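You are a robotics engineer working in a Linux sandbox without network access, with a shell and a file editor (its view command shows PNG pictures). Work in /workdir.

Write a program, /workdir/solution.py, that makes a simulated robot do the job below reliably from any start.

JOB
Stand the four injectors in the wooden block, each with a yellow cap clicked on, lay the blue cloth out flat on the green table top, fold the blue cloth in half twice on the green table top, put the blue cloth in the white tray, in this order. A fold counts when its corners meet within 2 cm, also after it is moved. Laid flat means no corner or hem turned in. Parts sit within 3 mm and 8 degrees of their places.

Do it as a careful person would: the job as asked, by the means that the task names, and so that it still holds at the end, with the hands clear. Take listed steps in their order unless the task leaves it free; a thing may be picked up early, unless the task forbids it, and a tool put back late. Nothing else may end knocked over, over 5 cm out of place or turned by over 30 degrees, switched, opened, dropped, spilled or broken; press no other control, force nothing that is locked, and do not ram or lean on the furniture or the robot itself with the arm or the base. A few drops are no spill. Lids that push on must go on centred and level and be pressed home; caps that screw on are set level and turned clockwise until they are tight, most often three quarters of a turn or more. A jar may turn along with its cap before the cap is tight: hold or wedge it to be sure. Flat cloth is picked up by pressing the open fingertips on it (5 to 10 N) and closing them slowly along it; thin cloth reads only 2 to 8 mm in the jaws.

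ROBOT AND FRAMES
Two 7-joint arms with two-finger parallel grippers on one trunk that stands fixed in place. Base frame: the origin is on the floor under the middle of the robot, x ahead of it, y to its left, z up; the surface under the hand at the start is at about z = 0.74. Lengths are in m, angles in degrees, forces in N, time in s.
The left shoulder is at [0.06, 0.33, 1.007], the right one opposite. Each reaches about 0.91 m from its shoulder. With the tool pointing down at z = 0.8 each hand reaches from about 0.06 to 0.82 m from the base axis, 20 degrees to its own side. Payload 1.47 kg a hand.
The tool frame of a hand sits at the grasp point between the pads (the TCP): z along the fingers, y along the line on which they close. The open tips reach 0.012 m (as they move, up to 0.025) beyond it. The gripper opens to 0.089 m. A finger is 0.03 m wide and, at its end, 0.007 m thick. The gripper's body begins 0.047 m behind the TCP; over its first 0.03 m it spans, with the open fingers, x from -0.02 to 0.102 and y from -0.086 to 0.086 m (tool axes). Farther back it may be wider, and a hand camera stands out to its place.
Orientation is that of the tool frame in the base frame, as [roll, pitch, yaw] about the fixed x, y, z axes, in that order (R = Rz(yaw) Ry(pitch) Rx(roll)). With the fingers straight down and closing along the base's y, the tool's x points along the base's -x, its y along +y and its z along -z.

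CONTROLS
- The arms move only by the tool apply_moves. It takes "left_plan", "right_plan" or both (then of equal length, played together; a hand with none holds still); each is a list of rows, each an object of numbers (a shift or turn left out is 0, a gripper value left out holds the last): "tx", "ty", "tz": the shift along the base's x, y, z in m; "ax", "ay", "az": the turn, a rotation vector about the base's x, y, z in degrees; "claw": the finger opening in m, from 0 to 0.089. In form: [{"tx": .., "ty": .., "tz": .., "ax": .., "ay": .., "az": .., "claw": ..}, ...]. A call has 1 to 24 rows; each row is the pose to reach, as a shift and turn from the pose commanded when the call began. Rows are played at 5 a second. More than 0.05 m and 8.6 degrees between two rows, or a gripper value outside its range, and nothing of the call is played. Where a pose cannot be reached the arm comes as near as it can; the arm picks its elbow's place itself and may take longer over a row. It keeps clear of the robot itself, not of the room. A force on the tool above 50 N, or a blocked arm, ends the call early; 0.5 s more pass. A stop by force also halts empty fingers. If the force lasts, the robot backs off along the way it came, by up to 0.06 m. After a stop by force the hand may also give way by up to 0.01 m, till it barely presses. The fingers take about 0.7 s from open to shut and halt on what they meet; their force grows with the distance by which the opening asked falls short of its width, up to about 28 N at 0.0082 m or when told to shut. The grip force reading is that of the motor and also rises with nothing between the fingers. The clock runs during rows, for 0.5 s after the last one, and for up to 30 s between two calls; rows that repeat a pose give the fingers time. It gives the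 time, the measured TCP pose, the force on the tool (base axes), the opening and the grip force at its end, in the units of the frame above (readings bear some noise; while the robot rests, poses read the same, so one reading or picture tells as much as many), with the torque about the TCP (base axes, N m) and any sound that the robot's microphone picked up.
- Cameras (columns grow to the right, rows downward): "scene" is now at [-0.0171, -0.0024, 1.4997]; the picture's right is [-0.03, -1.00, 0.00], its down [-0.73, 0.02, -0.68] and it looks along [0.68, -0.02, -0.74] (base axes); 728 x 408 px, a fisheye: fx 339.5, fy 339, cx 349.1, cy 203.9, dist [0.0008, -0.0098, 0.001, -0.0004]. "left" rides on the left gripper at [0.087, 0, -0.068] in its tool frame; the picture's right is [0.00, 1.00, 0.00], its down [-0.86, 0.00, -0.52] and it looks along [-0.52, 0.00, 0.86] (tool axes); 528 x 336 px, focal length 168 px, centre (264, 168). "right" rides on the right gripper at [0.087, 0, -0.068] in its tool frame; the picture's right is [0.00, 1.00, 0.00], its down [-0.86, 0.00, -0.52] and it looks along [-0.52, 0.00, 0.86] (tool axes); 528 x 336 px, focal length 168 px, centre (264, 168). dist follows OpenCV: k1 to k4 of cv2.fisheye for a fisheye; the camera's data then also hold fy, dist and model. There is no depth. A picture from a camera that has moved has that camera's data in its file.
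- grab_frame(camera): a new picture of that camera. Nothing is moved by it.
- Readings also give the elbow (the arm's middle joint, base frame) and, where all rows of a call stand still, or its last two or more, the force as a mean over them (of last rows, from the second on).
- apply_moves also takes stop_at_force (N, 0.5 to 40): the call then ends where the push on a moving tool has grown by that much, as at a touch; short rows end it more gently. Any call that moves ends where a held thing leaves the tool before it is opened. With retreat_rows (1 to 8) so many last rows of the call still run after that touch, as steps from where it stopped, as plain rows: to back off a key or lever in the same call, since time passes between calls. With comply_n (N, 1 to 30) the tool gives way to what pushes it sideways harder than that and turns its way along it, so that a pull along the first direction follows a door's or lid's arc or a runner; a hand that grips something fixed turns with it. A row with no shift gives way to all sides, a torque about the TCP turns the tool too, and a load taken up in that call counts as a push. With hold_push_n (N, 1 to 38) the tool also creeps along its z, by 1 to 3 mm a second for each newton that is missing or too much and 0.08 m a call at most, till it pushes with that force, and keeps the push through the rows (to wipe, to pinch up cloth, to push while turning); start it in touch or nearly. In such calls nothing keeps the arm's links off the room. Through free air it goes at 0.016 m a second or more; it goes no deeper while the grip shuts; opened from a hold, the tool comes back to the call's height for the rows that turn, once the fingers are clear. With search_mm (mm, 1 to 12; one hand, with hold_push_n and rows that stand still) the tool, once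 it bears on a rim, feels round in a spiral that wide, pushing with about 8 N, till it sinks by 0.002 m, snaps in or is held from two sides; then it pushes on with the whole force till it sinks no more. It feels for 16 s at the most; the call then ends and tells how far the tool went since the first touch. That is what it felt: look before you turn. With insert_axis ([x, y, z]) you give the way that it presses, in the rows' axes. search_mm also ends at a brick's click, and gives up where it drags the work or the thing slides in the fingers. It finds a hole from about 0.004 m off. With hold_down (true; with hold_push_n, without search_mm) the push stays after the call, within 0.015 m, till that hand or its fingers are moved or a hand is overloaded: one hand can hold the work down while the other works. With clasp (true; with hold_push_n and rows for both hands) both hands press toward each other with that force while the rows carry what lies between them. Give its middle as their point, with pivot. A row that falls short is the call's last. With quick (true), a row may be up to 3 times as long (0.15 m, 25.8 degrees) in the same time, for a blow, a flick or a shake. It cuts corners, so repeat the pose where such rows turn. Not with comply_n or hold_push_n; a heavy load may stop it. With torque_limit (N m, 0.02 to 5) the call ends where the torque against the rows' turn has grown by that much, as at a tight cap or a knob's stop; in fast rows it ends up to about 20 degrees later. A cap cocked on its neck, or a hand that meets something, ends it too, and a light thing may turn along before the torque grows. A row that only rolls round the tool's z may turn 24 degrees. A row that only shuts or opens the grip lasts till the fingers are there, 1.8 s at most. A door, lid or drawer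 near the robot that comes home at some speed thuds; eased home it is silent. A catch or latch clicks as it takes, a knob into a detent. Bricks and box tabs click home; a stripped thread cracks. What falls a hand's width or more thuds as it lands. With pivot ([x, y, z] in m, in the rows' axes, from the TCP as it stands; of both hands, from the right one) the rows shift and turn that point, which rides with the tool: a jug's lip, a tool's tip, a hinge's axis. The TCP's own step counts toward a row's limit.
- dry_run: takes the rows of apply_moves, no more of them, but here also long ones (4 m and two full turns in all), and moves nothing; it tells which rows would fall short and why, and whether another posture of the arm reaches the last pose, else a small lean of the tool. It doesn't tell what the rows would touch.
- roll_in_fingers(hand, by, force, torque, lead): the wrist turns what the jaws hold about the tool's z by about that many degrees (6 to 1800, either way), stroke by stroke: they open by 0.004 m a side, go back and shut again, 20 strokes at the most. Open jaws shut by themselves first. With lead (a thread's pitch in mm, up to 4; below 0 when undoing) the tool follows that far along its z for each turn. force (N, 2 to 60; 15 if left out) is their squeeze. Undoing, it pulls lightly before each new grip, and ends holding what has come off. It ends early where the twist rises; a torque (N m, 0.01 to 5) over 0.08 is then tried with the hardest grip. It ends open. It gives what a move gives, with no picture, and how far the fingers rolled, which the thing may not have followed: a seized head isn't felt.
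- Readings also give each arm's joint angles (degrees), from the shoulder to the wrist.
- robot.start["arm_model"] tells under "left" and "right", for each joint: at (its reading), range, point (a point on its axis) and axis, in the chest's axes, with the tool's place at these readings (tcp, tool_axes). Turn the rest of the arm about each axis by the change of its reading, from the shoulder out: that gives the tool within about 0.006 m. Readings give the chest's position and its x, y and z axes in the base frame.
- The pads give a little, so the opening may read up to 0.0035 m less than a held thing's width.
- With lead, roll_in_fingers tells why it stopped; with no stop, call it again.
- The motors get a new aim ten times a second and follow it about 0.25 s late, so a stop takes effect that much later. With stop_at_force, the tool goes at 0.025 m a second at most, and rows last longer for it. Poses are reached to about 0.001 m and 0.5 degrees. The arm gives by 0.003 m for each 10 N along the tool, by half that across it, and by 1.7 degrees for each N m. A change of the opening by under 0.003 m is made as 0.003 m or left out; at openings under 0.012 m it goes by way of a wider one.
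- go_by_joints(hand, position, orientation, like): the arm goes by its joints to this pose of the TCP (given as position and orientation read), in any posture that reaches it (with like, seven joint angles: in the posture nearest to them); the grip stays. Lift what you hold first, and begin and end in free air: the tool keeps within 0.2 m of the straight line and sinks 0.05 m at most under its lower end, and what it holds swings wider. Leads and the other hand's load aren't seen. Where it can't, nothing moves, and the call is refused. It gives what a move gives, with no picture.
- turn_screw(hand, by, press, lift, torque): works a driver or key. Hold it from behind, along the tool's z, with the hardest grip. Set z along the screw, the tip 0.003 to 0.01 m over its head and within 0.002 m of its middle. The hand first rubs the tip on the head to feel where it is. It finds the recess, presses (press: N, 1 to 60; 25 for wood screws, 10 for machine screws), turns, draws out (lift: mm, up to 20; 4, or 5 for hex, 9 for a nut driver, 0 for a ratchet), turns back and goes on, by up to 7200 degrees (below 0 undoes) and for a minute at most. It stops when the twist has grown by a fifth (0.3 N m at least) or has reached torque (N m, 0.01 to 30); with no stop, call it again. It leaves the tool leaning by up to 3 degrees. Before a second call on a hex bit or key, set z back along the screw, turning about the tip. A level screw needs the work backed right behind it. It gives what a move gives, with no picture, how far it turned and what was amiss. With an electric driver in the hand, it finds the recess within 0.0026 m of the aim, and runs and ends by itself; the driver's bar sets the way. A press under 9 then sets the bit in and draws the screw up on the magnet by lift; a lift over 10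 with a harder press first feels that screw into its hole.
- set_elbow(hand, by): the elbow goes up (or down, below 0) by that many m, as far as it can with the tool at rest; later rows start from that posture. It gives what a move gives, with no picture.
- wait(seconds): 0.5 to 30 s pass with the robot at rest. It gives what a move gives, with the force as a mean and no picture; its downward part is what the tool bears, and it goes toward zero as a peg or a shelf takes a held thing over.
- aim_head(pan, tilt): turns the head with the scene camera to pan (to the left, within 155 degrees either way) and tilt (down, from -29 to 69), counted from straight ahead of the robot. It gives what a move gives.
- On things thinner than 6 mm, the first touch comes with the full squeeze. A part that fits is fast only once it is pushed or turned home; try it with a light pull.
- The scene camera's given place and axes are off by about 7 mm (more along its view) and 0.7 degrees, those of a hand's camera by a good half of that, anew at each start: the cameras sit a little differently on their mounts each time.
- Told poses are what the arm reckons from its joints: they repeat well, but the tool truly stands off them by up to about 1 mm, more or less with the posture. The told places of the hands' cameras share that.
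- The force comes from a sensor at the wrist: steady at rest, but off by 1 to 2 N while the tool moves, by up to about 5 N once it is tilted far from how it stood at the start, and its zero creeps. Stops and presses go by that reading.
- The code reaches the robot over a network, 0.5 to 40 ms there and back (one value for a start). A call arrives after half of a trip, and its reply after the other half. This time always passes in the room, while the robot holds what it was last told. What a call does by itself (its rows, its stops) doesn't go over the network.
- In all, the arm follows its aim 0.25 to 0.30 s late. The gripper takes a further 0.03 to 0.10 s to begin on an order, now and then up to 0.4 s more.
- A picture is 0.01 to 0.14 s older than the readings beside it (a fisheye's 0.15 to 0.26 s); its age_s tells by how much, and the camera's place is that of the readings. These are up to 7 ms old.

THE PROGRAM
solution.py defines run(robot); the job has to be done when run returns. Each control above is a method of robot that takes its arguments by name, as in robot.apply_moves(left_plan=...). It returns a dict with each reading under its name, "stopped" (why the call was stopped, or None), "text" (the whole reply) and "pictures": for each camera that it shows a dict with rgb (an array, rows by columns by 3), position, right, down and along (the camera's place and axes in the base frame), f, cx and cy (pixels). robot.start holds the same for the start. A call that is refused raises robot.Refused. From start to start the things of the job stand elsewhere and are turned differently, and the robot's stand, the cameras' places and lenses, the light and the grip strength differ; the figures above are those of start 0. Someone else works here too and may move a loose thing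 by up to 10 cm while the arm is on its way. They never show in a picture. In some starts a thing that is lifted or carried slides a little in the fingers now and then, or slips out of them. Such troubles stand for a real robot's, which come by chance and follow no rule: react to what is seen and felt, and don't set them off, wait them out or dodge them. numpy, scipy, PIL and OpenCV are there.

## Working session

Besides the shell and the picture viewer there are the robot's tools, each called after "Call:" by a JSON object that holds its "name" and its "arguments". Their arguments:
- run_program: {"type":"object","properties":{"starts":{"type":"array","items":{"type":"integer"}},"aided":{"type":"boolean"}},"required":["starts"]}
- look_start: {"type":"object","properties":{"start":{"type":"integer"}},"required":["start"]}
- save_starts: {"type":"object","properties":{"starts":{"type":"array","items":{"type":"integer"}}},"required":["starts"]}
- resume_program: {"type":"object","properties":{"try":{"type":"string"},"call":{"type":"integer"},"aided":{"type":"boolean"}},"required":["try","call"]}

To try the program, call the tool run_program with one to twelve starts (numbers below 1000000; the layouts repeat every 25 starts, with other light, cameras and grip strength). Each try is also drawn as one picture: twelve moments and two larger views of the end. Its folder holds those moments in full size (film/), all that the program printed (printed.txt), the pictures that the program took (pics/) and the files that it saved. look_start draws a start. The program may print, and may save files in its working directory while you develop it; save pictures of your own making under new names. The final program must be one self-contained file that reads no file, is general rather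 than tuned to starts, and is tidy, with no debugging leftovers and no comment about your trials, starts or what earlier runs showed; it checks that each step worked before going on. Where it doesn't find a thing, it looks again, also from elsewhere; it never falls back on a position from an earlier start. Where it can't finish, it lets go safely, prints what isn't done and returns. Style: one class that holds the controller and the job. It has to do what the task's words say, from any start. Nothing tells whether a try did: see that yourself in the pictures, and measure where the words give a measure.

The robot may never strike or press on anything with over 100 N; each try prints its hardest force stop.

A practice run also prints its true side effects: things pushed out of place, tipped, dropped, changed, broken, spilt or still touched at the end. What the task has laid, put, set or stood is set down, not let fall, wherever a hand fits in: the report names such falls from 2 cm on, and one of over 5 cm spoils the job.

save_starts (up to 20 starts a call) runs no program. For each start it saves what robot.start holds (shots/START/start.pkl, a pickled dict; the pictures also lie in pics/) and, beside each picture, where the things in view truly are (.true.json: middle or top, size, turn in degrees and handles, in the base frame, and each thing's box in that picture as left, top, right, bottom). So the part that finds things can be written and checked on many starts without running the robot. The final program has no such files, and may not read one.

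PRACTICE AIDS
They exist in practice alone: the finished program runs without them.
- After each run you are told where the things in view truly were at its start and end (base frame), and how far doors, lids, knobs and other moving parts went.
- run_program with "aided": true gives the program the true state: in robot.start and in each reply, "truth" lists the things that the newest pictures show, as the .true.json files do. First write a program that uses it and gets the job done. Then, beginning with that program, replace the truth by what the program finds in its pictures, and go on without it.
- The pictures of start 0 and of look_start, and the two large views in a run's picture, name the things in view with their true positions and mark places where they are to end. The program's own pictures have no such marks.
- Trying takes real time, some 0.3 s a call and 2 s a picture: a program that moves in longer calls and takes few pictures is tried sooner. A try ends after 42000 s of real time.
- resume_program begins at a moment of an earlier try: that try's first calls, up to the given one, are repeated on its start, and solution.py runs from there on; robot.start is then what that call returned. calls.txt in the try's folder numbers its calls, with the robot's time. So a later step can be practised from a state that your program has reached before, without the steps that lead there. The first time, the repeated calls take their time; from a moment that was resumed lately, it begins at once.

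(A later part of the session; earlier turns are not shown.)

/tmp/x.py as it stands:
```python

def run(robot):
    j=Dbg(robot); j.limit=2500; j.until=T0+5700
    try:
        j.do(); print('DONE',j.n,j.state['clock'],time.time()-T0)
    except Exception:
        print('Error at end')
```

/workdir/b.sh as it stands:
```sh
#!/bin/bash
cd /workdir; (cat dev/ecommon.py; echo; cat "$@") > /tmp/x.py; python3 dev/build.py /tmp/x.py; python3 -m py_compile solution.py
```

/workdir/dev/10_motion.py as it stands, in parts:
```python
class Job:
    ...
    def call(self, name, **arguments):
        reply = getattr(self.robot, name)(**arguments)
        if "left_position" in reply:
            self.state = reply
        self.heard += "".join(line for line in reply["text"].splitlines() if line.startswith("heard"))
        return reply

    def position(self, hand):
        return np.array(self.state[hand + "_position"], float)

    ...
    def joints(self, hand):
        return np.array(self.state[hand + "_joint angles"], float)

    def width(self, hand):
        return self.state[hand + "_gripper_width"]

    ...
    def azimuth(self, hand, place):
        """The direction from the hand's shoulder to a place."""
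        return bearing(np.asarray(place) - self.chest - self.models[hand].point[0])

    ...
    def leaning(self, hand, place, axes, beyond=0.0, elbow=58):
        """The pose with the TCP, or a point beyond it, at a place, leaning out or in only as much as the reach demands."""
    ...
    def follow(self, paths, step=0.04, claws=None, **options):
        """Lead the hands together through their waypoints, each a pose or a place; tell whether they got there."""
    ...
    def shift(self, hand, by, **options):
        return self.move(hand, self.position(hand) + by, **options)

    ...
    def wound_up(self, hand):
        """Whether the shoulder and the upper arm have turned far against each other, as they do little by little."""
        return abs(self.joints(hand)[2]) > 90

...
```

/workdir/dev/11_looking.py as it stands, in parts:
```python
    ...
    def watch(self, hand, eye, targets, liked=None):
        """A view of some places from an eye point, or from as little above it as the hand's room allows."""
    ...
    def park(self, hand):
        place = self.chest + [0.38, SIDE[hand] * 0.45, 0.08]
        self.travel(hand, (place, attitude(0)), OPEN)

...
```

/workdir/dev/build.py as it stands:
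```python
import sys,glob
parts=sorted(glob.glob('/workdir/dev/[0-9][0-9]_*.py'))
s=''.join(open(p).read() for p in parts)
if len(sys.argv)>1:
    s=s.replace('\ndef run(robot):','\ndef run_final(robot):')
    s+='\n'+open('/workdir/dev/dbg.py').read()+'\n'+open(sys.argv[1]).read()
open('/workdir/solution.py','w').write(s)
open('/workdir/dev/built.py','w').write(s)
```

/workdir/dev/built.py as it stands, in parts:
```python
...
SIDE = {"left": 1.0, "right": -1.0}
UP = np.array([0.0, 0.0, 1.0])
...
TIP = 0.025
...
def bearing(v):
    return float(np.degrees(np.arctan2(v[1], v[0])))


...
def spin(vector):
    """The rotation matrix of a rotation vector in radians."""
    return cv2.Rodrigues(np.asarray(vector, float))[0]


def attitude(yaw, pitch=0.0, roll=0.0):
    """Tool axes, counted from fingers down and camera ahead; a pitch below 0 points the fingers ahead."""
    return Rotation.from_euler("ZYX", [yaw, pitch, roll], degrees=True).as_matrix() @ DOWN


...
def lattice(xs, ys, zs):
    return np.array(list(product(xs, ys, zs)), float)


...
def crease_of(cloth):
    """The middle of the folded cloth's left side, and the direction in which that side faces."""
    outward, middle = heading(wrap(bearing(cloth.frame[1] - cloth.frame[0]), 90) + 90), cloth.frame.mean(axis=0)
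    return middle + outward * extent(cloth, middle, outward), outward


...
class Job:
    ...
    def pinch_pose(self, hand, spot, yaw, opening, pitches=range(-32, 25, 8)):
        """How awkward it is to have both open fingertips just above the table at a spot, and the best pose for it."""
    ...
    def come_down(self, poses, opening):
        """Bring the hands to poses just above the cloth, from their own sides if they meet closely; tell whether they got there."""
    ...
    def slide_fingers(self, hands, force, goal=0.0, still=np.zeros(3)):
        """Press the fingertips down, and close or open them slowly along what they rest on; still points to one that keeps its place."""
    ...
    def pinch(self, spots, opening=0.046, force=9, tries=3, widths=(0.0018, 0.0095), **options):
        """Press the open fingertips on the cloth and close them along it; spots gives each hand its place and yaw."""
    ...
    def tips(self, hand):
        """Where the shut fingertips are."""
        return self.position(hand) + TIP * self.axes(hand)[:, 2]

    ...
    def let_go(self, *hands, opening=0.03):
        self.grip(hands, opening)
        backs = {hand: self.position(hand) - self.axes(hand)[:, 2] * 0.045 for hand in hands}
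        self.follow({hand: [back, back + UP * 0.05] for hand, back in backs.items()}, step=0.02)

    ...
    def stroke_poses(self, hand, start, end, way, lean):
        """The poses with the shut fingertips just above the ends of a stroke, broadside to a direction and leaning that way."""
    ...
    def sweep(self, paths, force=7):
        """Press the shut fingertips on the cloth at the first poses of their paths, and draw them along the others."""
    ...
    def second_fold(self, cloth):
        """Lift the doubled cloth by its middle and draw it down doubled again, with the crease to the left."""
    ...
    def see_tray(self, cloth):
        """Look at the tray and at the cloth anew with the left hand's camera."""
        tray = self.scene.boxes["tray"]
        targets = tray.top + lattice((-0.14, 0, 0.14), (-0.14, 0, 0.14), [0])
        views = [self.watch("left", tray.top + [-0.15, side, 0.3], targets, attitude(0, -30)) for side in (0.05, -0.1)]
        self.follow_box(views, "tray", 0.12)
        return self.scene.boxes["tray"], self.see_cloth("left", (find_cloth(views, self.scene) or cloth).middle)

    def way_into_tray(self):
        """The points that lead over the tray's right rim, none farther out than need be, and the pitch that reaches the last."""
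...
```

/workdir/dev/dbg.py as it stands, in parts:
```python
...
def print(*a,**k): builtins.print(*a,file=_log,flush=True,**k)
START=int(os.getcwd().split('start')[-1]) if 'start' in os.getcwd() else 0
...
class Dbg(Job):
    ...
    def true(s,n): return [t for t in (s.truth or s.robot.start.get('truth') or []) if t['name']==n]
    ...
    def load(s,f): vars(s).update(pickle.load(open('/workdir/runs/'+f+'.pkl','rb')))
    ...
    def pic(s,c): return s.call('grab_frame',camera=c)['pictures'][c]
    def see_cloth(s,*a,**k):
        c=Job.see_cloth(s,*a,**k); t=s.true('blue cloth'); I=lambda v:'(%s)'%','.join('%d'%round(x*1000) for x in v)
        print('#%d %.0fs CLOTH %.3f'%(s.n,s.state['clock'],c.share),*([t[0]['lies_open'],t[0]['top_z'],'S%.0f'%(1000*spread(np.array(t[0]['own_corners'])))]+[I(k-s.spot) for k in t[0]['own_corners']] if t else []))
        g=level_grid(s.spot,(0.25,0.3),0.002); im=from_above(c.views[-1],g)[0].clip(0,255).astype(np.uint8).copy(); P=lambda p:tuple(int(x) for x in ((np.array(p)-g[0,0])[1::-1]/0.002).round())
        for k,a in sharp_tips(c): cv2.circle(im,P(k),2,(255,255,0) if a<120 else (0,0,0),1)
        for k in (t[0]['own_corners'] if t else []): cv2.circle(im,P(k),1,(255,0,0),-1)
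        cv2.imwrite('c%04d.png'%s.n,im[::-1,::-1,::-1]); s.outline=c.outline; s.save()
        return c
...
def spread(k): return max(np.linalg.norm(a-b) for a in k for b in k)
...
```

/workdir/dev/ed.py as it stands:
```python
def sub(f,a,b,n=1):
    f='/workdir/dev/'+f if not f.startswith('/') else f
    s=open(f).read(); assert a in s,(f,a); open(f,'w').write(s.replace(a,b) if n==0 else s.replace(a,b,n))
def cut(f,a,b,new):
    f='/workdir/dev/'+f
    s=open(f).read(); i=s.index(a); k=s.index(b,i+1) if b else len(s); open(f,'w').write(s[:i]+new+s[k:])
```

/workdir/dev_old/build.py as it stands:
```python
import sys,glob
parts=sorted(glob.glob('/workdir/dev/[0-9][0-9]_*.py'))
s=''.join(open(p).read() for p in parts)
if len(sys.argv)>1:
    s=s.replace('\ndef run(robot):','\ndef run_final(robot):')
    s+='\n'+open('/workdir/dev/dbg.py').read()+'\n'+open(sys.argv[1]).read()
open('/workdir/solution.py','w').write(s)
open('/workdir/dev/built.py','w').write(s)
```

```bash
cd /workdir && cat dev/14_cloth.py
```

```text
    # ------------------------------------------------------------------ handling the cloth

    def choose_spot(self):
        """The roomiest place near the table's front edge for the cloth to lie flat."""
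        scene, board = self.scene, self.scene.boxes["board"]
        grid = level_grid(at(board.top + [0.1, -0.4, 0], scene.table + 0.008), (0.3, 0.4), 0.005)
        views = [self.watch("right", at(board.top + [0.08, side, 0], scene.table + 0.36), grid[20:-20:20, 20:-20:20].reshape(-1, 3), attitude(0, -15))
                 for side in (-0.55, -0.4)]
        taken = ndimage.binary_dilation(evidence(views, "gaudy", grid)[0] > 0.45) & (inside_by(scene.edges, grid) > 0.02)
        taken |= np.min([box_distance(box, grid) for box in scene.boxes.values()], axis=0) < 0.003
        room = ndimage.distance_transform_cdt(~taken, metric="chessboard") * 0.005 - CLOTH / 2
        brink = np.abs(inside_by(scene.edges, grid) - CLOTH / 2 - 0.022)
        score = np.minimum(room, 0.04) - 2 * brink - 0.05 * np.abs(grid[..., 1] - board.top[1] + 0.35)
        self.taken = grid[taken]
        self.spot = at(grid[np.unravel_index(np.argmax(score), score.shape)], scene.table)
        if DEBUG: print('spot', self.spot - board.top, room.flat[np.argmax(score)])

    def see_cloth(self, hand="right", near=None):
        """Look at the cloth from above, and from other places if it is not all in view."""
        near, cloth = self.spot if near is None else near, None
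        for shift in ((0, 0), (0, -0.25), (0.15, 0), (0, 0.15)):
            middle = at(near + at(shift, 0) if cloth is None else cloth.middle, self.scene.table)
            targets = middle + lattice((-0.17, 0, 0.17), (-0.22, 0, 0.22), [0])
            back = min(0.7 - middle[0], 0)
            views = [self.watch(hand, middle + [back, side, 0.37], targets, attitude(0, -15)) for side in (0.06, -0.06)]
            cloth = find_cloth(views, self.scene)
            if cloth is not None and cloth.whole and apart(cloth.middle, middle) < 0.2:
                break
        if cloth is None:
            raise Trouble("the blue cloth is not to be seen on the table")
        cloth.views = views
        return cloth

    def awkwardness(self, hand, poses, opening):
        """The arm's worst strain at some poses, and much more where the hand lacks room there."""
        points = placed(gripper_points(opening), poses)
        fingers = gripper_points(opening)[:, 2] > -0.02
        points[:, fingers, 2] = np.maximum(points[:, fingers, 2], self.scene.table + 0.009)
        gap = clearance(obstacles(self.scene), points).min()
        return max(0.9, *(strain(self.posture(hand, *pose)) for pose in poses)) + 500 * max(0.01 - gap, 0)

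    def pinch_pose(self, hand, spot, yaw, opening, pitches=range(-32, 25, 8)):
        """How awkward it is to have both open fingertips just above the table at a spot, and the best pose for it."""
        options = []
        for pitch in pitches:
            axes = attitude(yaw, pitch)
            place = at(spot, self.scene.table + 0.009 + 0.012 * abs(axes[2, 0])) - axes[:, 2] * tip_reach(opening)
            options.append((self.awkwardness(hand, [(place, axes), (place + UP * 0.07, axes)], opening) + abs(pitch) / 40, (place, axes)))
        return min(options, key=lambda option: option[0])

    def part_arms(self):
        """Take both hands out to their sides, whichever of them is in the other's way."""
        for hand in ("right", "left", "right"):
            self.park(hand)

    def come_down(self, poses, opening):
        """Bring the hands to poses just above the cloth, from their own sides if they meet closely; tell whether they got there."""
        if not all(within_reach(self.posture(hand, *pose), 25) for hand, pose in poses.items()):
            return False
        spare = max(0.16 - np.ptp([place[1] for place, _ in poses.values()]), 0) / 2 * (len(poses) - 1)
        middle = np.mean([place for place, _ in poses.values()], axis=0)
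        above = {hand: self.leaning(hand, place + [0, SIDE[hand] * spare, 0.07] + (place - middle) * 3 * spare, axes) for hand, (place, axes) in poses.items()}
        order = sorted(poses, key=lambda hand: apart(self.position(hand), self.spot))
        for hands in (order, order[::-1]):
            if all(self.travel(hand, above[hand], opening) for hand in hands):
                self.follow({hand: [(place + UP * 0.04, axes)] * bool(spare) + [(place, axes)] for hand, (place, axes) in poses.items()}, step=0.02)
                if all(np.linalg.norm(self.position(hand) - poses[hand][0]) < 0.012 for hand in poses):
                    return True
            self.part_arms()
        return False

    def slide_fingers(self, hands, force, goal=0.0, still=np.zeros(3)):
        """Press the fingertips down, and close or open them slowly along what they rest on; still points to one that keeps its place."""
        self.call("apply_moves", **{hand + "_plan": [{}] * 3 for hand in hands}, hold_push_n=force)
        for _ in range(4):
            start = min(map(self.width, hands))
            step = np.copysign(0.007, goal - start)
            openings = [width for width in np.arange(start + step, goal - step / 2, step) if width > 0.0125] + [goal] * (2 if goal else 4)
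            shifts = [still[:2] * (max(start, 0.008) - max(width, 0.008)) * 0.52 + [0.0002 * (-1) ** index, 0] for index, width in enumerate(openings)]
            rows = [dict(zip(("tx", "ty", "claw"), map(float, (*shift, width)))) for shift, width in zip(shifts, openings)]
            if not self.call("apply_moves", **{hand + "_plan": rows for hand in hands}, hold_push_n=force)["stopped"]:
                break

    def pinch(self, spots, opening=0.046, force=9, tries=3, widths=(0.0018, 0.0095), **options):
        """Press the open fingertips on the cloth and close them along it; spots gives each hand its place and yaw."""
        hands = list(spots)
        for wider, aside in ((0, 0), (0.007, 0.003), (0.014, -0.003))[:tries]:
            poses = {hand: self.pinch_pose(hand, spot + heading(yaw + 90) * aside, yaw, opening + wider, *pitches)
                     for hand, (spot, yaw, *pitches) in spots.items() if hand in hands}
            if max(cost for cost, _ in poses.values()) > 4 or not self.come_down({hand: poses[hand][1] for hand in hands}, opening + wider):
                return False
            self.slide_fingers(hands, force, **options)
            self.follow({hand: [self.position(hand) + UP * 0.012] for hand in hands}, step=0.01)
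            if DEBUG: print('  #%d pinch' % self.n, {hand: ((self.tips(hand) - self.spot).round(3), round(spots[hand][1]), self.width(hand)) for hand in hands})
            hands = [hand for hand in hands if not widths[0] < self.width(hand) < widths[1]]
            if not hands:
                return True
            self.let_go(*hands)
        return False

    def tips(self, hand):
        """Where the shut fingertips are."""
        return self.position(hand) + TIP * self.axes(hand)[:, 2]

    def has_cloth(self, *hands):
        return all(0.0008 < self.width(hand) < 0.02 for hand in hands)

    def pinch_tip(self, hand, tip, inward, goal, depth=0.031):
        """The spot for a ridge along the middle of a tip, with the yaw from which its heading turns best to the goal."""
        spot, turn = tip + inward * depth, wrap(goal - bearing(inward))
        azimuth = self.azimuth(hand, spot)
        turn += azimuth - self.azimuth(hand, self.spot)
        self.facing[hand] = min((0, 180), key=lambda flip: max(abs(wrap(bearing(inward) + flip - azimuth) + part * turn) for part in (0, 1)))
        return {hand: (spot, bearing(inward) + self.facing[hand])}

    def carry(self, paths, headings, step=0.03, roll=0.0, slant=0.0):
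        """Lead the fingertips through their points, the held cloth turned to these headings as far as the wrists allow."""
        poses = {}
        for hand, path in paths.items():
            axes, azimuth = self.axes(hand), self.azimuth(hand, self.position(hand))
            yaw = azimuth + wrap(bearing(axes[:, 0] + np.cross(axes[:, 1], -UP)) - azimuth)
            yaw += wrap(headings[hand] + self.facing[hand] - yaw)
            yaws = [np.clip(yaw, *(self.azimuth(hand, point) + np.array([-155, 155]))) for point in path]
            poses[hand] = [self.leaning(hand, point, trailing(yaw, roll, slant), TIP) for point, yaw in zip(path, yaws)]
        self.follow(poses, step=step)
        return self.has_cloth(*paths)

    def lift(self, hands, by):
        self.follow({hand: [self.leaning(hand, self.tips(hand) + by, self.axes(hand), TIP)] for hand in hands}, step=0.02)

    def let_go(self, *hands, opening=0.03):
        self.grip(hands, opening)
        backs = {hand: self.position(hand) - self.axes(hand)[:, 2] * 0.045 for hand in hands}
        self.follow({hand: [back, back + UP * 0.05] for hand, back in backs.items()}, step=0.02)

    def release(self):
        """Bring the cloth down well within the table, if a hand still has it, and let go."""
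        hands = [hand for hand in HANDS if self.has_cloth(hand)]
        for hand in set(HANDS) - set(hands):
            self.park(hand)
        if hands and max(self.tips(hand)[2] for hand in hands) > self.scene.table + 0.03:
            middle = np.mean([self.tips(hand) for hand in hands], axis=0)
            ways = at(self.spot + [0.03, -0.03, 0], middle[2]) - middle, self.spot + [0.03, -0.03, 0.025] - middle
            self.follow({hand: [self.position(hand) + way for way in ways] for hand in hands}, step=0.03)
        if hands:
            self.let_go(*hands)
        if "left" in hands:
            self.park("left")

    def tighten(self, most):
        """Draw the hands apart until the cloth between them is taut; give half their distance."""
        way = unit(self.position("left") - self.position("right"))
        self.call("wait", seconds=0.5)
        rest = (self.force("right") - self.force("left")) @ way / 2
        while True:
            half = np.linalg.norm(self.tips("left") - self.tips("right")) / 2
            pull = (self.force("right") - self.force("left")) @ way / 2 - rest
            if DEBUG: print('   taut %.4f %.2f' % (half, pull), self.width("left"), self.width("right"))
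            if pull > 0.8 or half > most or not self.has_cloth(*HANDS):
                return half
            if not self.follow({hand: [self.position(hand) + way * SIDE[hand] * 0.003] for hand in HANDS}):
                return half

    def clear_until(self, start, end):
        """The farthest point on the way from start to end that leaves room for the fingers."""
        points = start + np.linspace(0, 1, 41)[:, None] * (end - start)
        room = np.minimum(np.linalg.norm(points[:, None, :2] - self.taken[:, :2], axis=2).min(axis=1) - 0.03, inside_by(self.scene.edges, points) - 0.012)
        blocked = np.flatnonzero(room < min(room[0], 0))
        return points[blocked[0] - 1] if len(blocked) else end

    def stroke_poses(self, hand, start, end, way, lean):
        """The poses with the shut fingertips just above the ends of a stroke, broadside to a direction and leaning that way."""
        options = []
        for shorter, side, tilt in product((0, 0.02, 0.04, 0.06), (90, -90), (lean, lean - 15, lean - 30)):
            axes = spin(np.cross(UP, [max(way[0], 0), way[1], 0]) * np.radians(tilt)) @ attitude(bearing(way) + side)
            poses = [self.leaning(hand, at(spot, self.scene.table + 0.009), axes, TIP) for spot in (start - way * shorter, end)]
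            twist = abs(wrap(bearing(way) + side - self.azimuth(hand, start)))
            options.append((self.awkwardness(hand, poses, 0.0) + 40 * shorter + (lean - tilt) / 40 + twist / 400, poses))
        return min(options, key=lambda option: option[0])[1]

    def sweep(self, paths, force=7):
        """Press the shut fingertips on the cloth at the first poses of their paths, and draw them along the others."""
        if not self.come_down({hand: path[0] for hand, path in paths.items()}, 0.0):
            return
        self.call("apply_moves", **{hand + "_plan": [{}] * 3 for hand in paths}, hold_push_n=force)
        self.follow({hand: [(place + UP * (self.position(hand) - path[0][0]), axes) for place, axes in path[1:]] for hand, path in paths.items()},
                    step=0.015, hold_push_n=force, stop_at_force=18)
        if DEBUG: print('  #%d drag' % self.n, *[(hand[0], ((paths[hand][0][0] - self.spot)[:2] * 1000).round(), ((self.tips(hand) - self.spot) * 1000).round(), self.force(hand).round()) for hand in paths], self.state["stopped"] or '')
        self.lift(paths, UP * 0.07)

    def drag(self, strokes):
        """Draw the cloth along in straight strokes; strokes gives each hand its start and end."""
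        middle, paths = np.mean([start for start, _ in strokes.values()], axis=0), {}
        for hand, (start, end) in strokes.items():
            way, lean = (start - middle, 12) if len(strokes) > 1 else (end - start, 0)
            paths[hand] = self.stroke_poses(hand, start, self.clear_until(start, end), unit(at(way, 0)), lean)
        self.sweep(paths)

    def rim_spot(self, cloth, way):
        """A place on the table just within the cloth's rim, as far out in a direction as there is one."""
        outline = cloth.outline[inside_by(self.scene.edges, cloth.outline) > 0]
        offsets = outline - cloth.middle
        rim = outline[np.argmax(offsets @ way - 0.3 * np.abs(offsets @ np.cross(UP, way)))]
        return rim + inward_from(cloth, rim) * 0.02

    def fetch(self, cloth):
        """Drag the cloth by its rim across its spot, or lift it there from the tray or the board."""
        if min(box_distance(box, cloth.middle) for box in self.scene.boxes.values()) > 0.04:
            way = unit(at(self.spot + [0.04, 0, 0] - cloth.middle, 0))
            self.drag({"right": (self.rim_spot(cloth, heading(bearing(way) + 20)), self.spot + [0.04, 0, 0] + way * 0.09)})
            return
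        self.park("right")
        spot = min((cloth.middle, *(cloth.middle + cloth.corners) / 2), key=lambda spot: self.pinch_pose("left", spot, 0, 0.046)[0])
        self.facing["left"] = 0
        if self.pinch({"left": (spot, 0)}, widths=(0.0015, 0.02)):
            self.carry({"left": [spot + [-0.03, -0.03, 0.3], self.spot + [0.15, 0, 0.3], self.spot + [0, -0.1, 0.02]]}, {"left": 0})

    def pull_out(self, cloth, direction, other=None):
        """Draw two places of the cloth's rim, opposite ones if no other is named, toward where they belong when it lies flat."""
        ways = dict(zip(HANDS, (heading(direction), heading(direction + 180 if other is None else other))))
        self.drag({hand: (self.rim_spot(cloth, way), self.spot + way * (CLOTH / 2 - 0.012) / np.abs(way).max()) for hand, way in ways.items()})

    def take_edge(self, cloth, edge):
        """Pinch the two corners at the ends of an edge."""
        spots = {}
        for hand, tip in zip(HANDS, edge):
            spots.update(self.pinch_tip(hand, tip, inward_from(cloth, tip), -SIDE[hand] * 135))
        return self.pinch(spots)

    def carry_edge(self, middles, half, turn=0.0):
        """Lead the middle of the edge that the hands hold through these points, turned so far from lying across."""
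        return self.carry({hand: [middle + heading(turn + 90) * SIDE[hand] * half for middle in middles] for hand in HANDS},
                          {hand: turn - SIDE[hand] * 135 for hand in HANDS})

    def lay_flat(self):
        """Let the cloth hang from two corners in front of the table, and draw it on over the edge, which combs it out."""
        left, right = map(self.tips, HANDS)
        half, turn = min(apart(left, right) / 2 - 0.005, 0.118), wrap(bearing(left - right) - 90)
        middle, brink = at((left + right) / 2, self.spot[2]), self.spot - [inside_by(self.scene.edges, self.spot), 0, 0]
        self.lift(HANDS, UP * 0.04)
        for part in (0.0, 0.33, 0.67, 1.0):
            if not self.carry_edge([middle + (self.spot - middle) * part + UP * (0.15 + 0.18 * part)], half, turn * (1 - part)):
                return False
        half = self.tighten(0.15)
        path = [(-0.035, 0.33), (-0.035, 0.14), (0.04, 0.07), (0.14, 0.03), (0.25, 0.012)]
        return self.carry_edge([brink + [x, 0, z] for x, z in path] + [self.spot + [0.135, 0, 0.005]], half)

    def shake_out(self, cloth):
        """Let the cloth hang from one corner, so that its folds fall open, and draw it on to the table again."""
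        tip = min(cloth.corners, key=lambda corner: corner[0] + corner[1])
        if self.pinch(self.pinch_tip("right", tip, inward_from(cloth, tip), 90), 0.04, 5):
            path = [(0, -0.08, 0.2), (0, 0.08, 0.46), (0, 0.08, 0.4), (0.02, -0.05, 0.15), (0.03, -0.2, 0.02)]
            self.carry({"right": [self.spot + point for point in path]}, {"right": 90})

    def turn_cloth(self, cloth, way):
        """Turn the cloth on the table by a quarter, to the left (1) or to the right (-1)."""
        paths = {}
        for hand in HANDS:
            radius = SIDE[hand] * np.clip(extent(cloth, cloth.middle, heading(90 - 45 * way) * SIDE[hand]) - 0.04, 0.07, 0.15)
            paths[hand] = [self.leaning(hand, at(middle + heading(90 + turn) * radius, self.scene.table + 0.009),
                                        attitude(self.azimuth(hand, self.spot) + turn), TIP)
                           for middle, turn in zip(np.linspace(cloth.middle, self.spot, 7), np.linspace(-45, 45, 7) * way)]
        self.sweep(paths)

    def wipe_hem(self, cloth):
        """Slide the cloth's near side out over the table's edge and back, which turns out a hem that lies under it."""
        starts = cloth.middle + (edge_of(cloth, -1) - cloth.middle) * [0.55, 0.7, 0]
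        self.drag({hand: (start, start - [0.1, 0, 0]) for hand, start in zip(HANDS, starts)})
        self.release()
        self.pull_out(self.see_cloth(), 45, -45)

    def spread_cloth(self, folded):
        """Pull the cloth out, comb it over the table's edge, wipe out its hems and square it up, until it lies flat at its spot."""
        squares, pulls, combs, wipes, diagonal, way, combed = 0, 0, 0, 0, 0, 0, np.nan
        targets = self.spot + np.array([heading(angle) for angle in (-135, -45, 45, 135)]) * CLOTH / np.sqrt(2)
        for step in range(100):
            cloth = self.see_cloth()
            misses, edge = np.linalg.norm(cloth.corners - targets, axis=1), best_edge(cloth, combed)
            ready = edge and (pulls >= 4 or cloth.share > 0.7) and edge.cost < 2.2 + 0.1 * pulls ** 2
            if DEBUG: print('  flat %.4f' % unflatness(cloth), (misses * 1000).round(), edge and (round(edge.cost, 1), round(edge.turn)))
            if unflatness(cloth) < min(0.0055 + 0.001 * squares + 0.0005 * combs, 0.0105) and misses.max() < 0.025:
                return cloth
            if apart(cloth.middle, self.spot) > 0.14:
                self.fetch(cloth)
            elif folded or pulls > 8:
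                self.shake_out(cloth)
                folded, pulls, combed = False, 0, np.nan
            elif cloth.share > (0.8 if squares < 2 else 0.92) and misses.max() < 0.08 and squares < 4:
                diagonal = 1 - diagonal if squares else np.argmax(misses[:2] + misses[2:])
                self.pull_out(cloth, 45 + 90 * diagonal)
                squares += 1
            elif combs and not pulls and wipes < 4 and cloth.share > 0.8 and unflatness(cloth) < 0.05:
                way = way or np.sign(np.argmax(np.linalg.norm(cloth.corners - cloth.frame, axis=1)) - 1.5)
                self.turn_cloth(cloth, way)
                self.release()
                self.wipe_hem(self.see_cloth())
                squares, wipes, combed = 1, wipes + 1, combed + 90 * way
            elif ready and abs(edge.turn) > 105:
                self.turn_cloth(cloth, -np.sign(edge.turn))
                pulls, combed = pulls + 1, combed - 90 * np.sign(edge.turn)
            elif ready and self.take_edge(cloth, edge.ends):
                self.lay_flat()
                squares, pulls, combs, wipes, way, combed = 0, 0, combs + 1, 0, 0, 0
            else:
                self.release()
                self.pull_out(cloth, (25, 160, 70, 115)[step % 4])
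                pulls += 1
            self.release()
        raise Trouble("the blue cloth does not come to lie flat")
```

```bash
cd /workdir && cat > /tmp/e.py <<'E'
exec(open('/workdir/dev/ed.py').read())
sub('10_motion.py','''        return abs(self.joints(hand)[2]) > 90''','''        return abs(self.joints(hand)[0] + SIDE[hand] * self.azimuth(hand, self.position(hand))) > 90''')
E
python3 /tmp/e.py; cat h.sh dev/e43.py dev/ecommon.py | head -70; for s in 225 231 232 233 235 237 239; do echo == $s; grep -A12 "mis2" runs/110_start$s/log.txt | tail -8 | cut -c1-200;  grep -B1 "mis2" runs/110_start$s/log.txt | tail -2 | head -1| cut -c1-200; done
```

```text
#!/bin/bash
python3 - "$@" <<'PY'
import sys,glob,re,numpy as np
for r in sys.argv[1:]:
  for d in sorted(glob.glob('/workdir/runs/%s*'%r)):
    out=[]; last=''
    for l in open(d+'/log.txt'):
        l=l.strip()
        if 'CLOTH' in l:
            K=np.array([eval(x) for x in re.findall(r'\([-\d,]+\)',l)]); last=l.split()[0]
            if len(K)==4:
                K=K[np.argsort(K[:,2],kind='stable')]; last+=' '+re.search(r'S\d+',l)[0]; det=''.join('(%d,%d)'%tuple(k[:2]-K[0,:2]) for k in K[1:])
            else: det=''
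        elif l.startswith('mis1'): out.append('\n  %s m1 %.0f'%(last.split()[0],float(l.split()[1])*1e3))
        elif l.startswith('mis2'): out.append('%s%s m2 %.0f'%(last.split()[-1],det,float(l.split()[1])*1e3))
        elif ' loop ' in l: out.append(re.sub(r'\.(?=[ \]])','',re.sub(' +',' ',l.split('loop')[1])))
        elif l.startswith('tray') and float(l.split()[5])>-0.1: out.append('| TRAY sp%.0f %s%s m %.0f'%(float(l.split()[2])*1e3,last.split()[-1],det,float(l.split()[7])*1e3))
        elif ' pinch ' in l and out and ('m2' in out[-1] or 'TRAY' in out[-1]) and "'right'" not in l: out.append('w'+l.split()[-1][:-2])
        elif re.search('DONE|Error|Trouble|Done|Stopped',l): out.append(l[:40])
    print(d.split('start')[-1],*out)
PY
FROM=eval(open('/workdir/q.txt').read())
def run(robot):
    j=Dbg(robot); j.load('%s_start%d/st%d'%(FROM[START][0],START,FROM[START][1])); j.scene.views=[]
    try:
        j.second_fold(j.see_cloth()); c=j.see_cloth(); print('  mis2 %.4f' % misfold(c, (CLOTH / 2, CLOTH / 2))); print(j.put_in_tray(c)); j.withdraw()
    except Exception:
        import traceback; print('>',traceback.format_exc())
== 225
#1110 2310s CLOTH 0.281 0.26 0.755 S29 (-41,-48,7) (-20,-30,1) (-35,-52,4) (-39,-52,6)
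  tray spare -0.252 -0.075 over -0.091 mis 0.0101 [0.7186 0.3632 0.762 ] -6.919210372115552
  #1115 pinch {'left': (array([0.031, 0.049, 0.012]), -1, 0.0052)}
  #1126 TEXT left hand out of reach, approached as far as the arm can: row 1
#1134 2354s CLOTH 0.237 0.24 0.771 S7 (169,221,10) (174,221,5) (173,219,7) (170,220,8)
  tray spare 0.022 0.057 over 0.054 mis 0.0163 [0.7182 0.3631 0.762 ] -6.855670150258996
Done: stand the injectors in the block with their caps clicked on; lay the blue cloth out flat; fold it in half twice; put it in the white tray.
DONE 1137 2362.0 3603.833506345749
#1096 2284s CLOTH 0.272 0.26 0.755 S29 (-41,-48,7) (-20,-30,1) (-35,-52,4) (-39,-52,6)
== 231
  tray spare -0.255 -0.090 over -0.106 mis 0.0083 [0.6573 0.2637 0.762 ] 1.4450678718496421
  #1005 pinch {'left': (array([0.032, 0.047, 0.011]), -2, 0.0068)}
  #1012 TEXT left hand out of reach, approached as far as the arm can: row 1
#1024 2128s CLOTH 0.252 0.26 0.766 S13 (179,229,6) (181,230,9) (176,239,10) (181,228,5)
  tray spare 0.025 0.051 over 0.049 mis 0.0097 [0.6573 0.2635 0.762 ] 1.4328870885004157
Done: stand the injectors in the block with their caps clicked on; lay the blue cloth out flat; fold it in half twice; put it in the white tray.
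  #1027 TEXT left hand out of reach, approached as far as the arm can: row 1
DONE 1028 2136.5 3330.305108308792
#986 2058s CLOTH 0.274 0.26 0.754 S11 (-39,-54,2) (-37,-54,4) (-40,-50,5) (-40,-44,1)
== 232
  mis2 0.0084
#803 1604s CLOTH 0.273 0.27 0.754 S12 (-94,-50,6) (-90,-54,7) (-94,-46,7) (-93,-43,3)
  tray spare -0.293 -0.104 over -0.126 mis 0.0068 [0.7779 0.2653 0.762 ] -13.479091315639279
  #808 pinch {'left': (array([-0.027,  0.046,  0.009]), -1, 0.0089)}
#826 1649s CLOTH 0.250 0.26 0.766 S19 (171,218,10) (172,214,12) (173,233,11) (173,216,9)
  tray spare 0.028 0.055 over 0.052 mis 0.0124 [0.7779 0.2653 0.762 ] -13.468803695304866
Done: stand the injectors in the block with their caps clicked on; lay the blue cloth out flat; fold it in half twice; put it in the white tray.
DONE 829 1656.7 2559.620887041092
#790 1581s CLOTH 0.273 0.27 0.754 S12 (-94,-50,6) (-90,-54,7) (-94,-46,7) (-93,-43,3)
== 233
  #1126 TEXT right hand out of reach, approached as far as the arm can: row 1
#1138 2325s CLOTH 0.273 0.26 0.754 S12 (-132,-47,9) (-132,-40,5) (-130,-49,6) (-129,-52,6)
  tray spare -0.289 -0.129 over -0.179 mis 0.0061 [0.8379 0.3265 0.762 ] -0.002364057970255292
  #1143 pinch {'left': (array([-0.059,  0.047,  0.013]), -3, 0.0092)}
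#1161 2368s CLOTH 0.254 0.26 0.777 S24 (141,286,14) (143,262,12) (141,266,12) (142,264,13)
  tray spare 0.005 0.078 over 0.071 mis 0.0117 [0.838  0.3264 0.762 ] 0.004489121624308788
Done: stand the injectors in the block with their caps clicked on; lay the blue cloth out flat; fold it in half twice; put it in the white tray.
DONE 1164 2375.6 4106.167311668396
#1124 2300s CLOTH 0.272 0.26 0.754 S12 (-132,-47,9) (-132,-40,5) (-130,-49,6) (-129,-52,6)
== 235
#1020 2046s CLOTH 0.272 0.27 0.754 S11 (-32,-59,5) (-33,-51,10) (-35,-50,1) (-34,-58,2)
  tray spare -0.272 -0.091 over -0.102 mis 0.0066 [0.7198 0.2977 0.762 ] -5.680982693547029
  #1025 pinch {'left': (array([0.03 , 0.044, 0.01 ]), 2, 0.0096)}
#1043 2092s CLOTH 0.258 0.26 0.766 S18 (183,221,10) (183,239,13) (181,223,5) (180,222,8)
  tray spare 0.025 0.055 over 0.052 mis 0.0091 [0.72   0.2979 0.762 ] -5.726276906971038
Done: stand the injectors in the block with their caps clicked on; lay the blue cloth out flat; fold it in half twice; put it in the white tray.
  #1046 TEXT left hand out of reach, approached as far as the arm can: row 1
DONE 1047 2100.8 3225.092799425125
#1007 2023s CLOTH 0.274 0.27 0.754 S11 (-32,-59,5) (-33,-51,10) (-35,-50,1) (-34,-58,2)
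== 237
  tray spare -0.241 -0.080 over -0.135 mis 0.0060 [0.7223 0.3091 0.762 ] 4.39171784596641
  #1332 pinch {'left': (array([0.029, 0.047, 0.01 ]), 0, 0.0065)}
  #1339 TEXT left hand out of reach, approached as far as the arm can: row 1
#1351 2586s CLOTH 0.243 0.24 0.774 S18 (193,221,9) (197,217,12) (196,233,15) (195,218,5)
  tray spare 0.023 0.072 over 0.065 mis 0.0131 [0.7222 0.309  0.762 ] 4.3918935477004295
Done: stand the injectors in the block with their caps clicked on; lay the blue cloth out flat; fold it in half twice; put it in the white tray.
  #1354 TEXT left hand out of reach, approached as far as the arm can: row 1
DONE 1355 2594.9 3588.897756099701
#1313 2517s CLOTH 0.275 0.26 0.754 S15 (-39,-51,5) (-35,-56,5) (-37,-49,9) (-41,-43,1)
== 239
  tray spare -0.283 -0.095 over -0.118 mis 0.0060 [0.7678 0.2081 0.762 ] -12.992423397943028
  #1111 pinch {'left': (array([-0.009,  0.048,  0.008]), 0, 0.0083)}
  #1118 TEXT left hand out of reach, approached as far as the arm can: row 1
  #1120 TEXT left hand out of reach, approached as far as the arm can: row 1
#1131 2226s CLOTH 0.232 0.24 0.774 S6 (176,229,6) (178,228,8) (175,230,9) (179,233,5)
  tray spare 0.023 0.062 over 0.054 mis 0.0168 [0.7678 0.2081 0.762 ] -12.976969267832445
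Done: stand the injectors in the block with their caps clicked on; lay the blue cloth out flat; fold it in half twice; put it in the white tray.
DONE 1134 2233.6 3425.5467023849487
#1092 2154s CLOTH 0.272 0.26 0.753 S9 (-75,-53,2) (-74,-52,3) (-77,-49,6) (-74,-44,1)
```

```bash
cd /workdir && cat > dev/e45.py <<'E'
FROM=eval(open('/workdir/q.txt').read())
def K(j,tag):
    j.pic('left'); t=j.true('blue cloth')
    if t:
        k=np.array(t[0]['own_corners']); 
        if not hasattr(j,'order'): j.order=np.argsort(k[:,2])
        k=k[j.order]; tip=j.tips('left')
        print('>#%d %-8s S%.0f d'%(j.n,tag,spread(k)*1000),((k[:,1]-k[1:3,1].mean())*1000).round(),'z',((k[:,2]-.74)*1000).round(),'tip',((tip-k[1:3].mean(0))*1000).round(),'w',j.width('left'),'top',t[0]['top_z'])
def side(j,c,name):
    cr,out=crease_of(c); m=c.middle
    v=j.watch('left',m+[-0.17,0.02,0.11],m+lattice((-.08,.08),(-.09,.09),[0]),attitude(0,-45))
    cv2.imwrite(name,np.clip(v.rgb*1.3,0,255).astype(np.uint8)[...,::-1])
def draw_in(self,crease,outward):
    tray, opening, (points, pitch) = self.scene.boxes["tray"], 0.068, self.way_into_tray()
    spot = crease + outward * (0.004 - opening / 2) + np.cross(UP, outward) * 0.011
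    K(self,'before')
    if self.pinch({"left": (spot, bearing(outward) - 90, range(pitch, -45, -6))}, opening, tries=1, widths=(0.0035, 0.02), still=-outward):
        K(self,'pinched')
        axes = spin(UP * np.radians(tray.yaw + 90 - bearing(outward))) @ self.axes("left")
        ahead = [point for point in points[:-1] if (point - spot) @ tray.turn[:, 1] > 0.03] + points[-1:]
        for p in [self.position("left") + outward * 0.025 + UP * 0.005,*(self.leaning("left", point, axes, TIP, 30) for point in ahead)]:
            self.follow({"left": [p]}, step=0.018); K(self,'way')
        self.call("apply_moves", left_plan=[{}]*3, hold_push_n=6); K(self,'pressed')
        self.slide_fingers(["left"], 6, opening + 0.006, -tray.turn[:, 1]); K(self,'spread')
        self.let_go("left", opening=max(self.width("left"), 0.03)); K(self,'let go')
def run(robot):
    j=Dbg(robot); j.load('%s_start%d/st%d'%(FROM[START][0],START,FROM[START][1])); j.scene.views=[]
    try:
        j.second_fold(j.see_cloth()); c=j.see_cloth(); j.park('right'); tray,c=j.see_tray(c); print('> resume at',j.n)
        draw_in(j,*crease_of(c)); tray,c=j.see_tray(c); side(j,c,'a.png')
        for f in (2,5):
            cr,out=crease_of(c); a=cr-out*0.085-[0.02,0,0]
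            P=[(p+UP*0.014,x) for p,x in j.stroke_poses('left',a,a-out*0.012,-out,0)]
            j.sweep({'left':P},f); K(j,'stroke%d'%f)
        side(j,c,'b.png')
    except Exception:
        import traceback; print('>',traceback.format_exc())
E
cat q.txt; echo "{208:('109',243),204:('109',231),212:('109',246),211:('109',364),213:('109',449),203:('109',265)}" > q.txt; ls runs/109_start208/st243.pkl runs/109_start204/st231.pkl runs/109_start212/st246.pkl; ./b.sh dev/e45.py
```

```text
{126:('041',176),183:('070',275)}
runs/109_start204/st231.pkl
runs/109_start208/st243.pkl
runs/109_start212/st246.pkl
```

Call:
{"name": "resume_program", "arguments": {"try": "109_start208", "call": 243, "aided": true}}

```text
start 208: the program ran to its end; ended at 714 s after 114 calls; force stops 0; side effects: none; picture: runs/111_start208/film.png
truly, at the start (base frame, m): tested injector middle [0.498, 0.36, 0.765], turned 11.0 degrees; tested injector middle [0.67, 0.348, 0.802], turned -90.0 degrees; tested injector middle [0.67, 0.302, 0.802], turned -90.0 degrees; tested injector middle [0.67, 0.256, 0.802], turned -90.0 degrees; yellow dust cap middle [0.45, 0.322, 0.759], turned -179.0 degrees; yellow dust cap middle [0.485, 0.238, 0.759], turned 19.0 degrees; yellow dust cap middle [0.436, 0.252, 0.747], turned -178.0 degrees; blue cloth middle [0.559, -0.361, 0.761], its own corners [[0.61, -0.28, 0.741], [0.6, -0.404, 0.741], [0.507, -0.378, 0.741], [0.596, -0.277, 0.748]], 20% lying open; green table top top [0.77, 0.14, 0.74], turned -90.0 degrees; cloth tray top [0.84, 0.325, 0.744], turned -90.0 degrees; carrying block middle [0.572, 0.325, 0.777], turned -90.0 degrees; injector board middle [0.58, 0.325, 0.77], turned -90.0 degrees
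truly, at the end (base frame, m): tested injector middle [0.498, 0.36, 0.765], turned 11.0 degrees; tested injector middle [0.67, 0.348, 0.802], turned -90.0 degrees; tested injector middle [0.67, 0.302, 0.802], turned -90.0 degrees; tested injector middle [0.67, 0.256, 0.802], turned -90.0 degrees; yellow dust cap middle [0.623, 0.33, 0.759], turned 81.0 degrees; yellow dust cap middle [0.485, 0.238, 0.759], turned 19.0 degrees; yellow dust cap middle [0.436, 0.252, 0.747], turned -178.0 degrees; blue cloth middle [0.822, 0.31, 0.749], its own corners [[0.745, 0.236, 0.747], [0.747, 0.234, 0.751], [0.743, 0.25, 0.758], [0.748, 0.233, 0.746]], 27% lying open; green table top top [0.77, 0.14, 0.74], turned -90.0 degrees; cloth tray top [0.84, 0.325, 0.744], turned -90.0 degrees; carrying block middle [0.572, 0.325, 0.777], turned -90.0 degrees; injector board middle [0.58, 0.325, 0.77], turned -90.0 degrees; white tray middle [0.84, 0.325, 0.751], turned -90.0 degrees; orange t-shirt middle [0.563, 0.605, 0.783], its own corners (two of the hem, then the upper outer ends) [[0.444, 0.605, 0.749], [0.602, 0.621, 0.745], [0.464, 0.489, 0.756], [0.486, 0.686, 0.749]], the middle of its top edge [0.691, 0.534, 0.746], 14% lying open; laundry tray middle [0.57, 0.597, 0.762], turned -90.0 degrees; folded orange t-shirt middle [0.894, 0.591, 0.769], turned -89.0 degrees
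```

```bash
cd /workdir; ls runs | tail -2; grep -h "^>" -A0 runs/111*/log.txt | cut -c1-200; tail -3 runs/111*/log.txt | cut -c1-200
```

```text
110_start239
111_start208
> resume at 59
>#60 before   S11 d [ 8.  2. -2.  4.] z [ 1.  3.  6. 11.] tip [ 48.  10. 241.] w 0.0887 top 0.759
--
>#66 pinched  S13 d [ 7.  1. -2.  8.] z [ 1.  3.  6. 13.] tip [ 70. 101.   7.] w 0.0072 top 0.783
>#68 way      S15 d [ 7.  1. -1. 11.] z [ 1.  3.  7. 13.] tip [67. 99. 11.] w 0.0067 top 0.789
>#70 way      S13 d [ 6.  2. -2. 10.] z [ 1.  3.  6. 12.] tip [93. 62. 36.] w 0.0067 top 0.812
>#72 way      S13 d [ 7.  2. -2. 11.] z [ 1.  3.  6. 10.] tip [79. 76. 45.] w 0.0067 top 0.822
>#74 way      S17 d [-2.  1. -1. 11.] z [ 6.  7. 11. 16.] tip [81. 72. 41.] w 0.0067 top 0.823
>#76 way      S21 d [-2.  1. -1. 14.] z [ 6.  7. 11. 19.] tip [ 75. 104.   8.] w 0.0072 top 0.789
>#78 pressed  S21 d [-3.  1. -1. 15.] z [ 6.  7. 12. 19.] tip [ 75. 105.   3.] w 0.0072 top 0.786
>#81 spread   S23 d [-3.  1. -1. 17.] z [ 6.  7. 12. 19.] tip [ 77. 141.  -8.] w 0.0745 top 0.769
>#84 let go   S22 d [-3.  1. -1. 16.] z [ 6.  7. 11. 18.] tip [ 68. 142.  84.] w 0.0739 top 0.768
--
>#105 stroke2  S22 d [-3.  1. -1. 16.] z [ 6.  7. 11. 18.] tip [64. 51. 76.] w 0.0 top 0.768
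--
>#111 stroke5  S21 d [-2.  1. -1. 15.] z [ 6.  7. 11. 18.] tip [64. 56. 67.] w 0.0 top 0.768
>#105 stroke2  S22 d [-3.  1. -1. 16.] z [ 6.  7. 11. 18.] tip [64. 51. 76.] w 0.0 top 0.768
  #109 drag ('l', array([208., 307.]), array([215., 294.,   9.]), array([-0.,  0.,  3.])) 
>#111 stroke5  S21 d [-2.  1. -1. 15.] z [ 6.  7. 11. 18.] tip [64. 56. 67.] w 0.0 top 0.768
```

```bash
cd /workdir && python3 -c "
import cv2,numpy as np
a=[cv2.resize(cv2.imread('runs/111_start208/%s.png'%n)[40:260,100:430],None,fx=2.2,fy=2.2,interpolation=cv2.INTER_CUBIC) for n in 'ab']
cv2.imwrite('pics/m.png',np.hstack(a))"
```

```text
(no output)
```

View /workdir/pics/m.png

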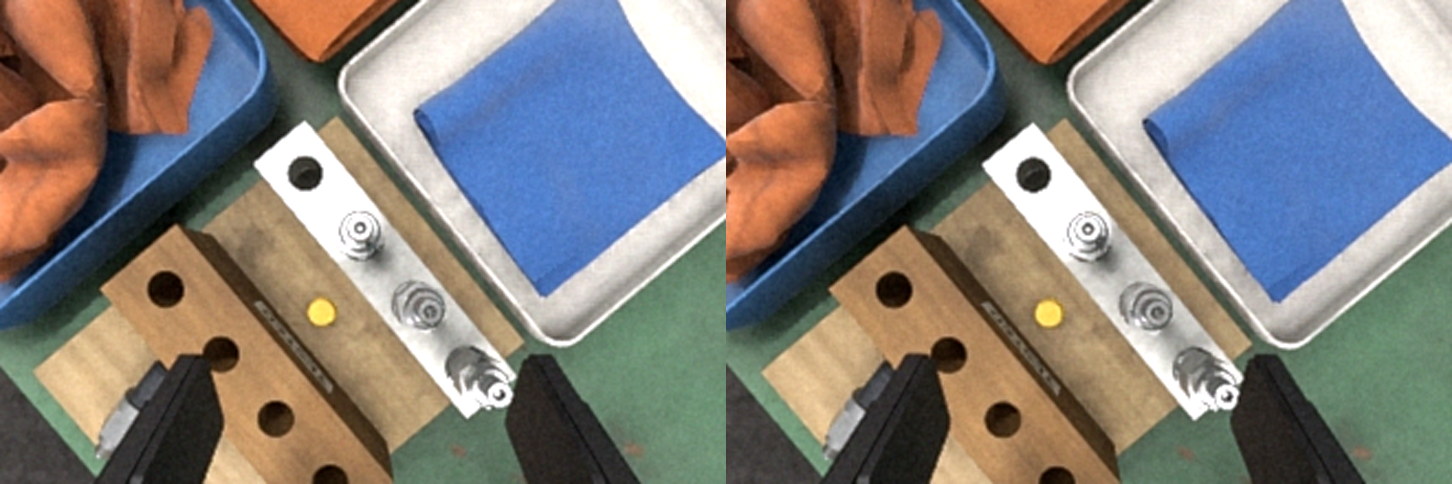

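```bash
cd /workdir && ls runs/111_start208/*.pkl; sed -n '1,2p;$p' runs/111_start208/calls.txt; wc -l runs/111_start208/calls.txt; sed -n '335,345p' runs/111_start208/calls.txt; for f in dev/old15*.txt; do echo $f; grep -A1 "def " $f | grep '"""' | cut -c9-150 | grep -i -E "tray|corner|top" ; done 2>/dev/null | head -50
```

```text
runs/111_start208/st46.pkl
runs/111_start208/st59.pkl
runs/111_start208/st8.pkl
runs/111_start208/st96.pkl
1 3.5 s go_by_joints
2 4.2 s apply_moves
357 714.1 s grab_frame
357 runs/111_start208/calls.txt
335 682.3 s wait
336 682.3 s grab_frame
337 684.7 s apply_moves
338 685.7 s wait
339 685.7 s grab_frame
340 689.4 s apply_moves
341 690.4 s wait
342 690.4 s grab_frame
343 694.9 s apply_moves
344 696.6 s apply_moves
345 697.8 s apply_moves
dev/old15.txt
"""Take the folded cloth by the crease that stands up at a place, draw it over the tray's rim and lay it in."""
dev/old15b.txt
"""The poses that draw the cloth by its crease over the tray's rim and lay it in, turned and short of the middle by so much."""
"""Take the folded cloth by its crease, draw it over the tray's rim and lay it in."""
dev/old15c.txt
"""The poses that draw the cloth by its crease over the tray's rim and lay it in, turned and short of the middle by so much."""
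"""Take the folded cloth by its crease, draw it over the tray's rim and lay it in."""
dev/old15d.txt
"""The poses that draw the cloth by its crease over the tray's rim and lay it in, turned and short of the middle by so much."""
dev/old15e.txt
"""Lift the doubled cloth by its middle and draw it down doubled again, with its corners toward the tray."""
"""Take the folded cloth by its four corners, draw it over the tray's rim and lay it in."""
dev/old15f.txt
"""Look at the tray and at the cloth anew with the left hand's camera."""
"""The points that lead over the tray's right rim, none farther out than need be, and the pitch that reaches the last."""
"""Pinch up all layers beside the crease, draw the cloth over the tray's rim and spread it out inside."""
"""Bring the folded cloth into the tray, taking it anew where it slips; tell whether it lies there folded."""
dev/old15z.txt
"""The poses of the hands on the corners of an end that points in a direction, their fingers bowed toward it."""
"""Take the folded cloth by its four corners, draw it over the tray's rim and lay it in."""
```

```bash
cd /workdir && python3 - <<'E'
s=open('dev/e45.py').read()
s=s[:s.index('def draw_in')]+'''
def nudge(self,cloth,opening=0.034,by=0.012,force=6,inset=0.008):
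    _,outward=crease_of(cloth); ahead=np.cross(outward,UP)
    corner=min(cloth.corners,key=lambda k:k@(outward+ahead))
    spot=corner+outward*(inset+opening/2)+ahead*0.02
    cost,(place,axes)=self.pinch_pose('left',spot,bearing(ahead),opening)
    print('> nudge',cost,corner)
    if self.come_down({'left':(place+UP*0.012,axes)},opening):
        self.call("apply_moves", left_plan=[{}]*3, hold_push_n=force); K(self,'pressed')
        self.slide_fingers(['left'],force,opening-by,-outward); K(self,'closed')
        self.shift('left',UP*0.06,step=0.01); K(self,'up')
def run(robot):
    j=Dbg(robot); j.load('%s_start%d/st%d'%(FROM[START][0],START,FROM[START][1])); j.scene.views=[]
    try:
        c=j.see_cloth('left',j.scene.boxes['tray'].top); K(j,'start')
        nudge(j,c); nudge(j,c)
    except Exception:
        import traceback; print('>',traceback.format_exc())
'''
open('dev/e46.py','w').write(s)
E
echo "{208:('111',96)}" > q.txt; ./b.sh dev/e46.py
```

```text
(no output)
```

Call:
{"name": "resume_program", "arguments": {"try": "111_start208", "call": 339, "aided": true}}

```text
start 208: the program ran to its end; ended at 713 s after 25 calls; force stops 0; side effects: none; picture: runs/112_start208/film.png
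truly, at the start (base frame, m): tested injector middle [0.498, 0.36, 0.765], turned 11.0 degrees; tested injector middle [0.67, 0.348, 0.802], turned -90.0 degrees; tested injector middle [0.67, 0.302, 0.802], turned -90.0 degrees; tested injector middle [0.67, 0.256, 0.802], turned -90.0 degrees; yellow dust cap middle [0.45, 0.322, 0.759], turned -179.0 degrees; yellow dust cap middle [0.485, 0.238, 0.759], turned 19.0 degrees; yellow dust cap middle [0.436, 0.252, 0.747], turned -178.0 degrees; blue cloth middle [0.559, -0.361, 0.761], its own corners [[0.61, -0.28, 0.741], [0.6, -0.404, 0.741], [0.507, -0.378, 0.741], [0.596, -0.277, 0.748]], 20% lying open; green table top top [0.77, 0.14, 0.74], turned -90.0 degrees; cloth tray top [0.84, 0.325, 0.744], turned -90.0 degrees; carrying block middle [0.572, 0.325, 0.777], turned -90.0 degrees; injector board middle [0.58, 0.325, 0.77], turned -90.0 degrees
truly, at the end (base frame, m): tested injector middle [0.498, 0.36, 0.765], turned 11.0 degrees; tested injector middle [0.67, 0.348, 0.802], turned -90.0 degrees; tested injector middle [0.67, 0.302, 0.802], turned -90.0 degrees; tested injector middle [0.67, 0.256, 0.802], turned -90.0 degrees; blue cloth middle [0.819, 0.304, 0.748], its own corners [[0.75, 0.222, 0.746], [0.752, 0.222, 0.751], [0.746, 0.233, 0.752], [0.752, 0.221, 0.746]], 26% lying open; green table top top [0.77, 0.14, 0.74], turned -90.0 degrees; cloth tray top [0.84, 0.325, 0.744], turned -90.0 degrees; white tray middle [0.84, 0.325, 0.751], turned -90.0 degrees; injector board middle [0.58, 0.325, 0.77], turned -90.0 degrees; carrying block middle [0.572, 0.325, 0.777], turned -90.0 degrees; folded orange t-shirt middle [0.894, 0.591, 0.769], turned -89.0 degrees; folded orange t-shirt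 middle [0.911, 0.596, 0.749], turned -91.0 degrees; laundry tray middle [0.57, 0.597, 0.762], turned -90.0 degrees; orange t-shirt middle [0.563, 0.605, 0.783], its own corners (two of the hem, then the upper outer ends) [[0.444, 0.605, 0.749], [0.602, 0.621, 0.745], [0.464, 0.489, 0.756], [0.486, 0.686, 0.749]], the middle of its top edge [0.691, 0.534, 0.746], 14% lying open
```

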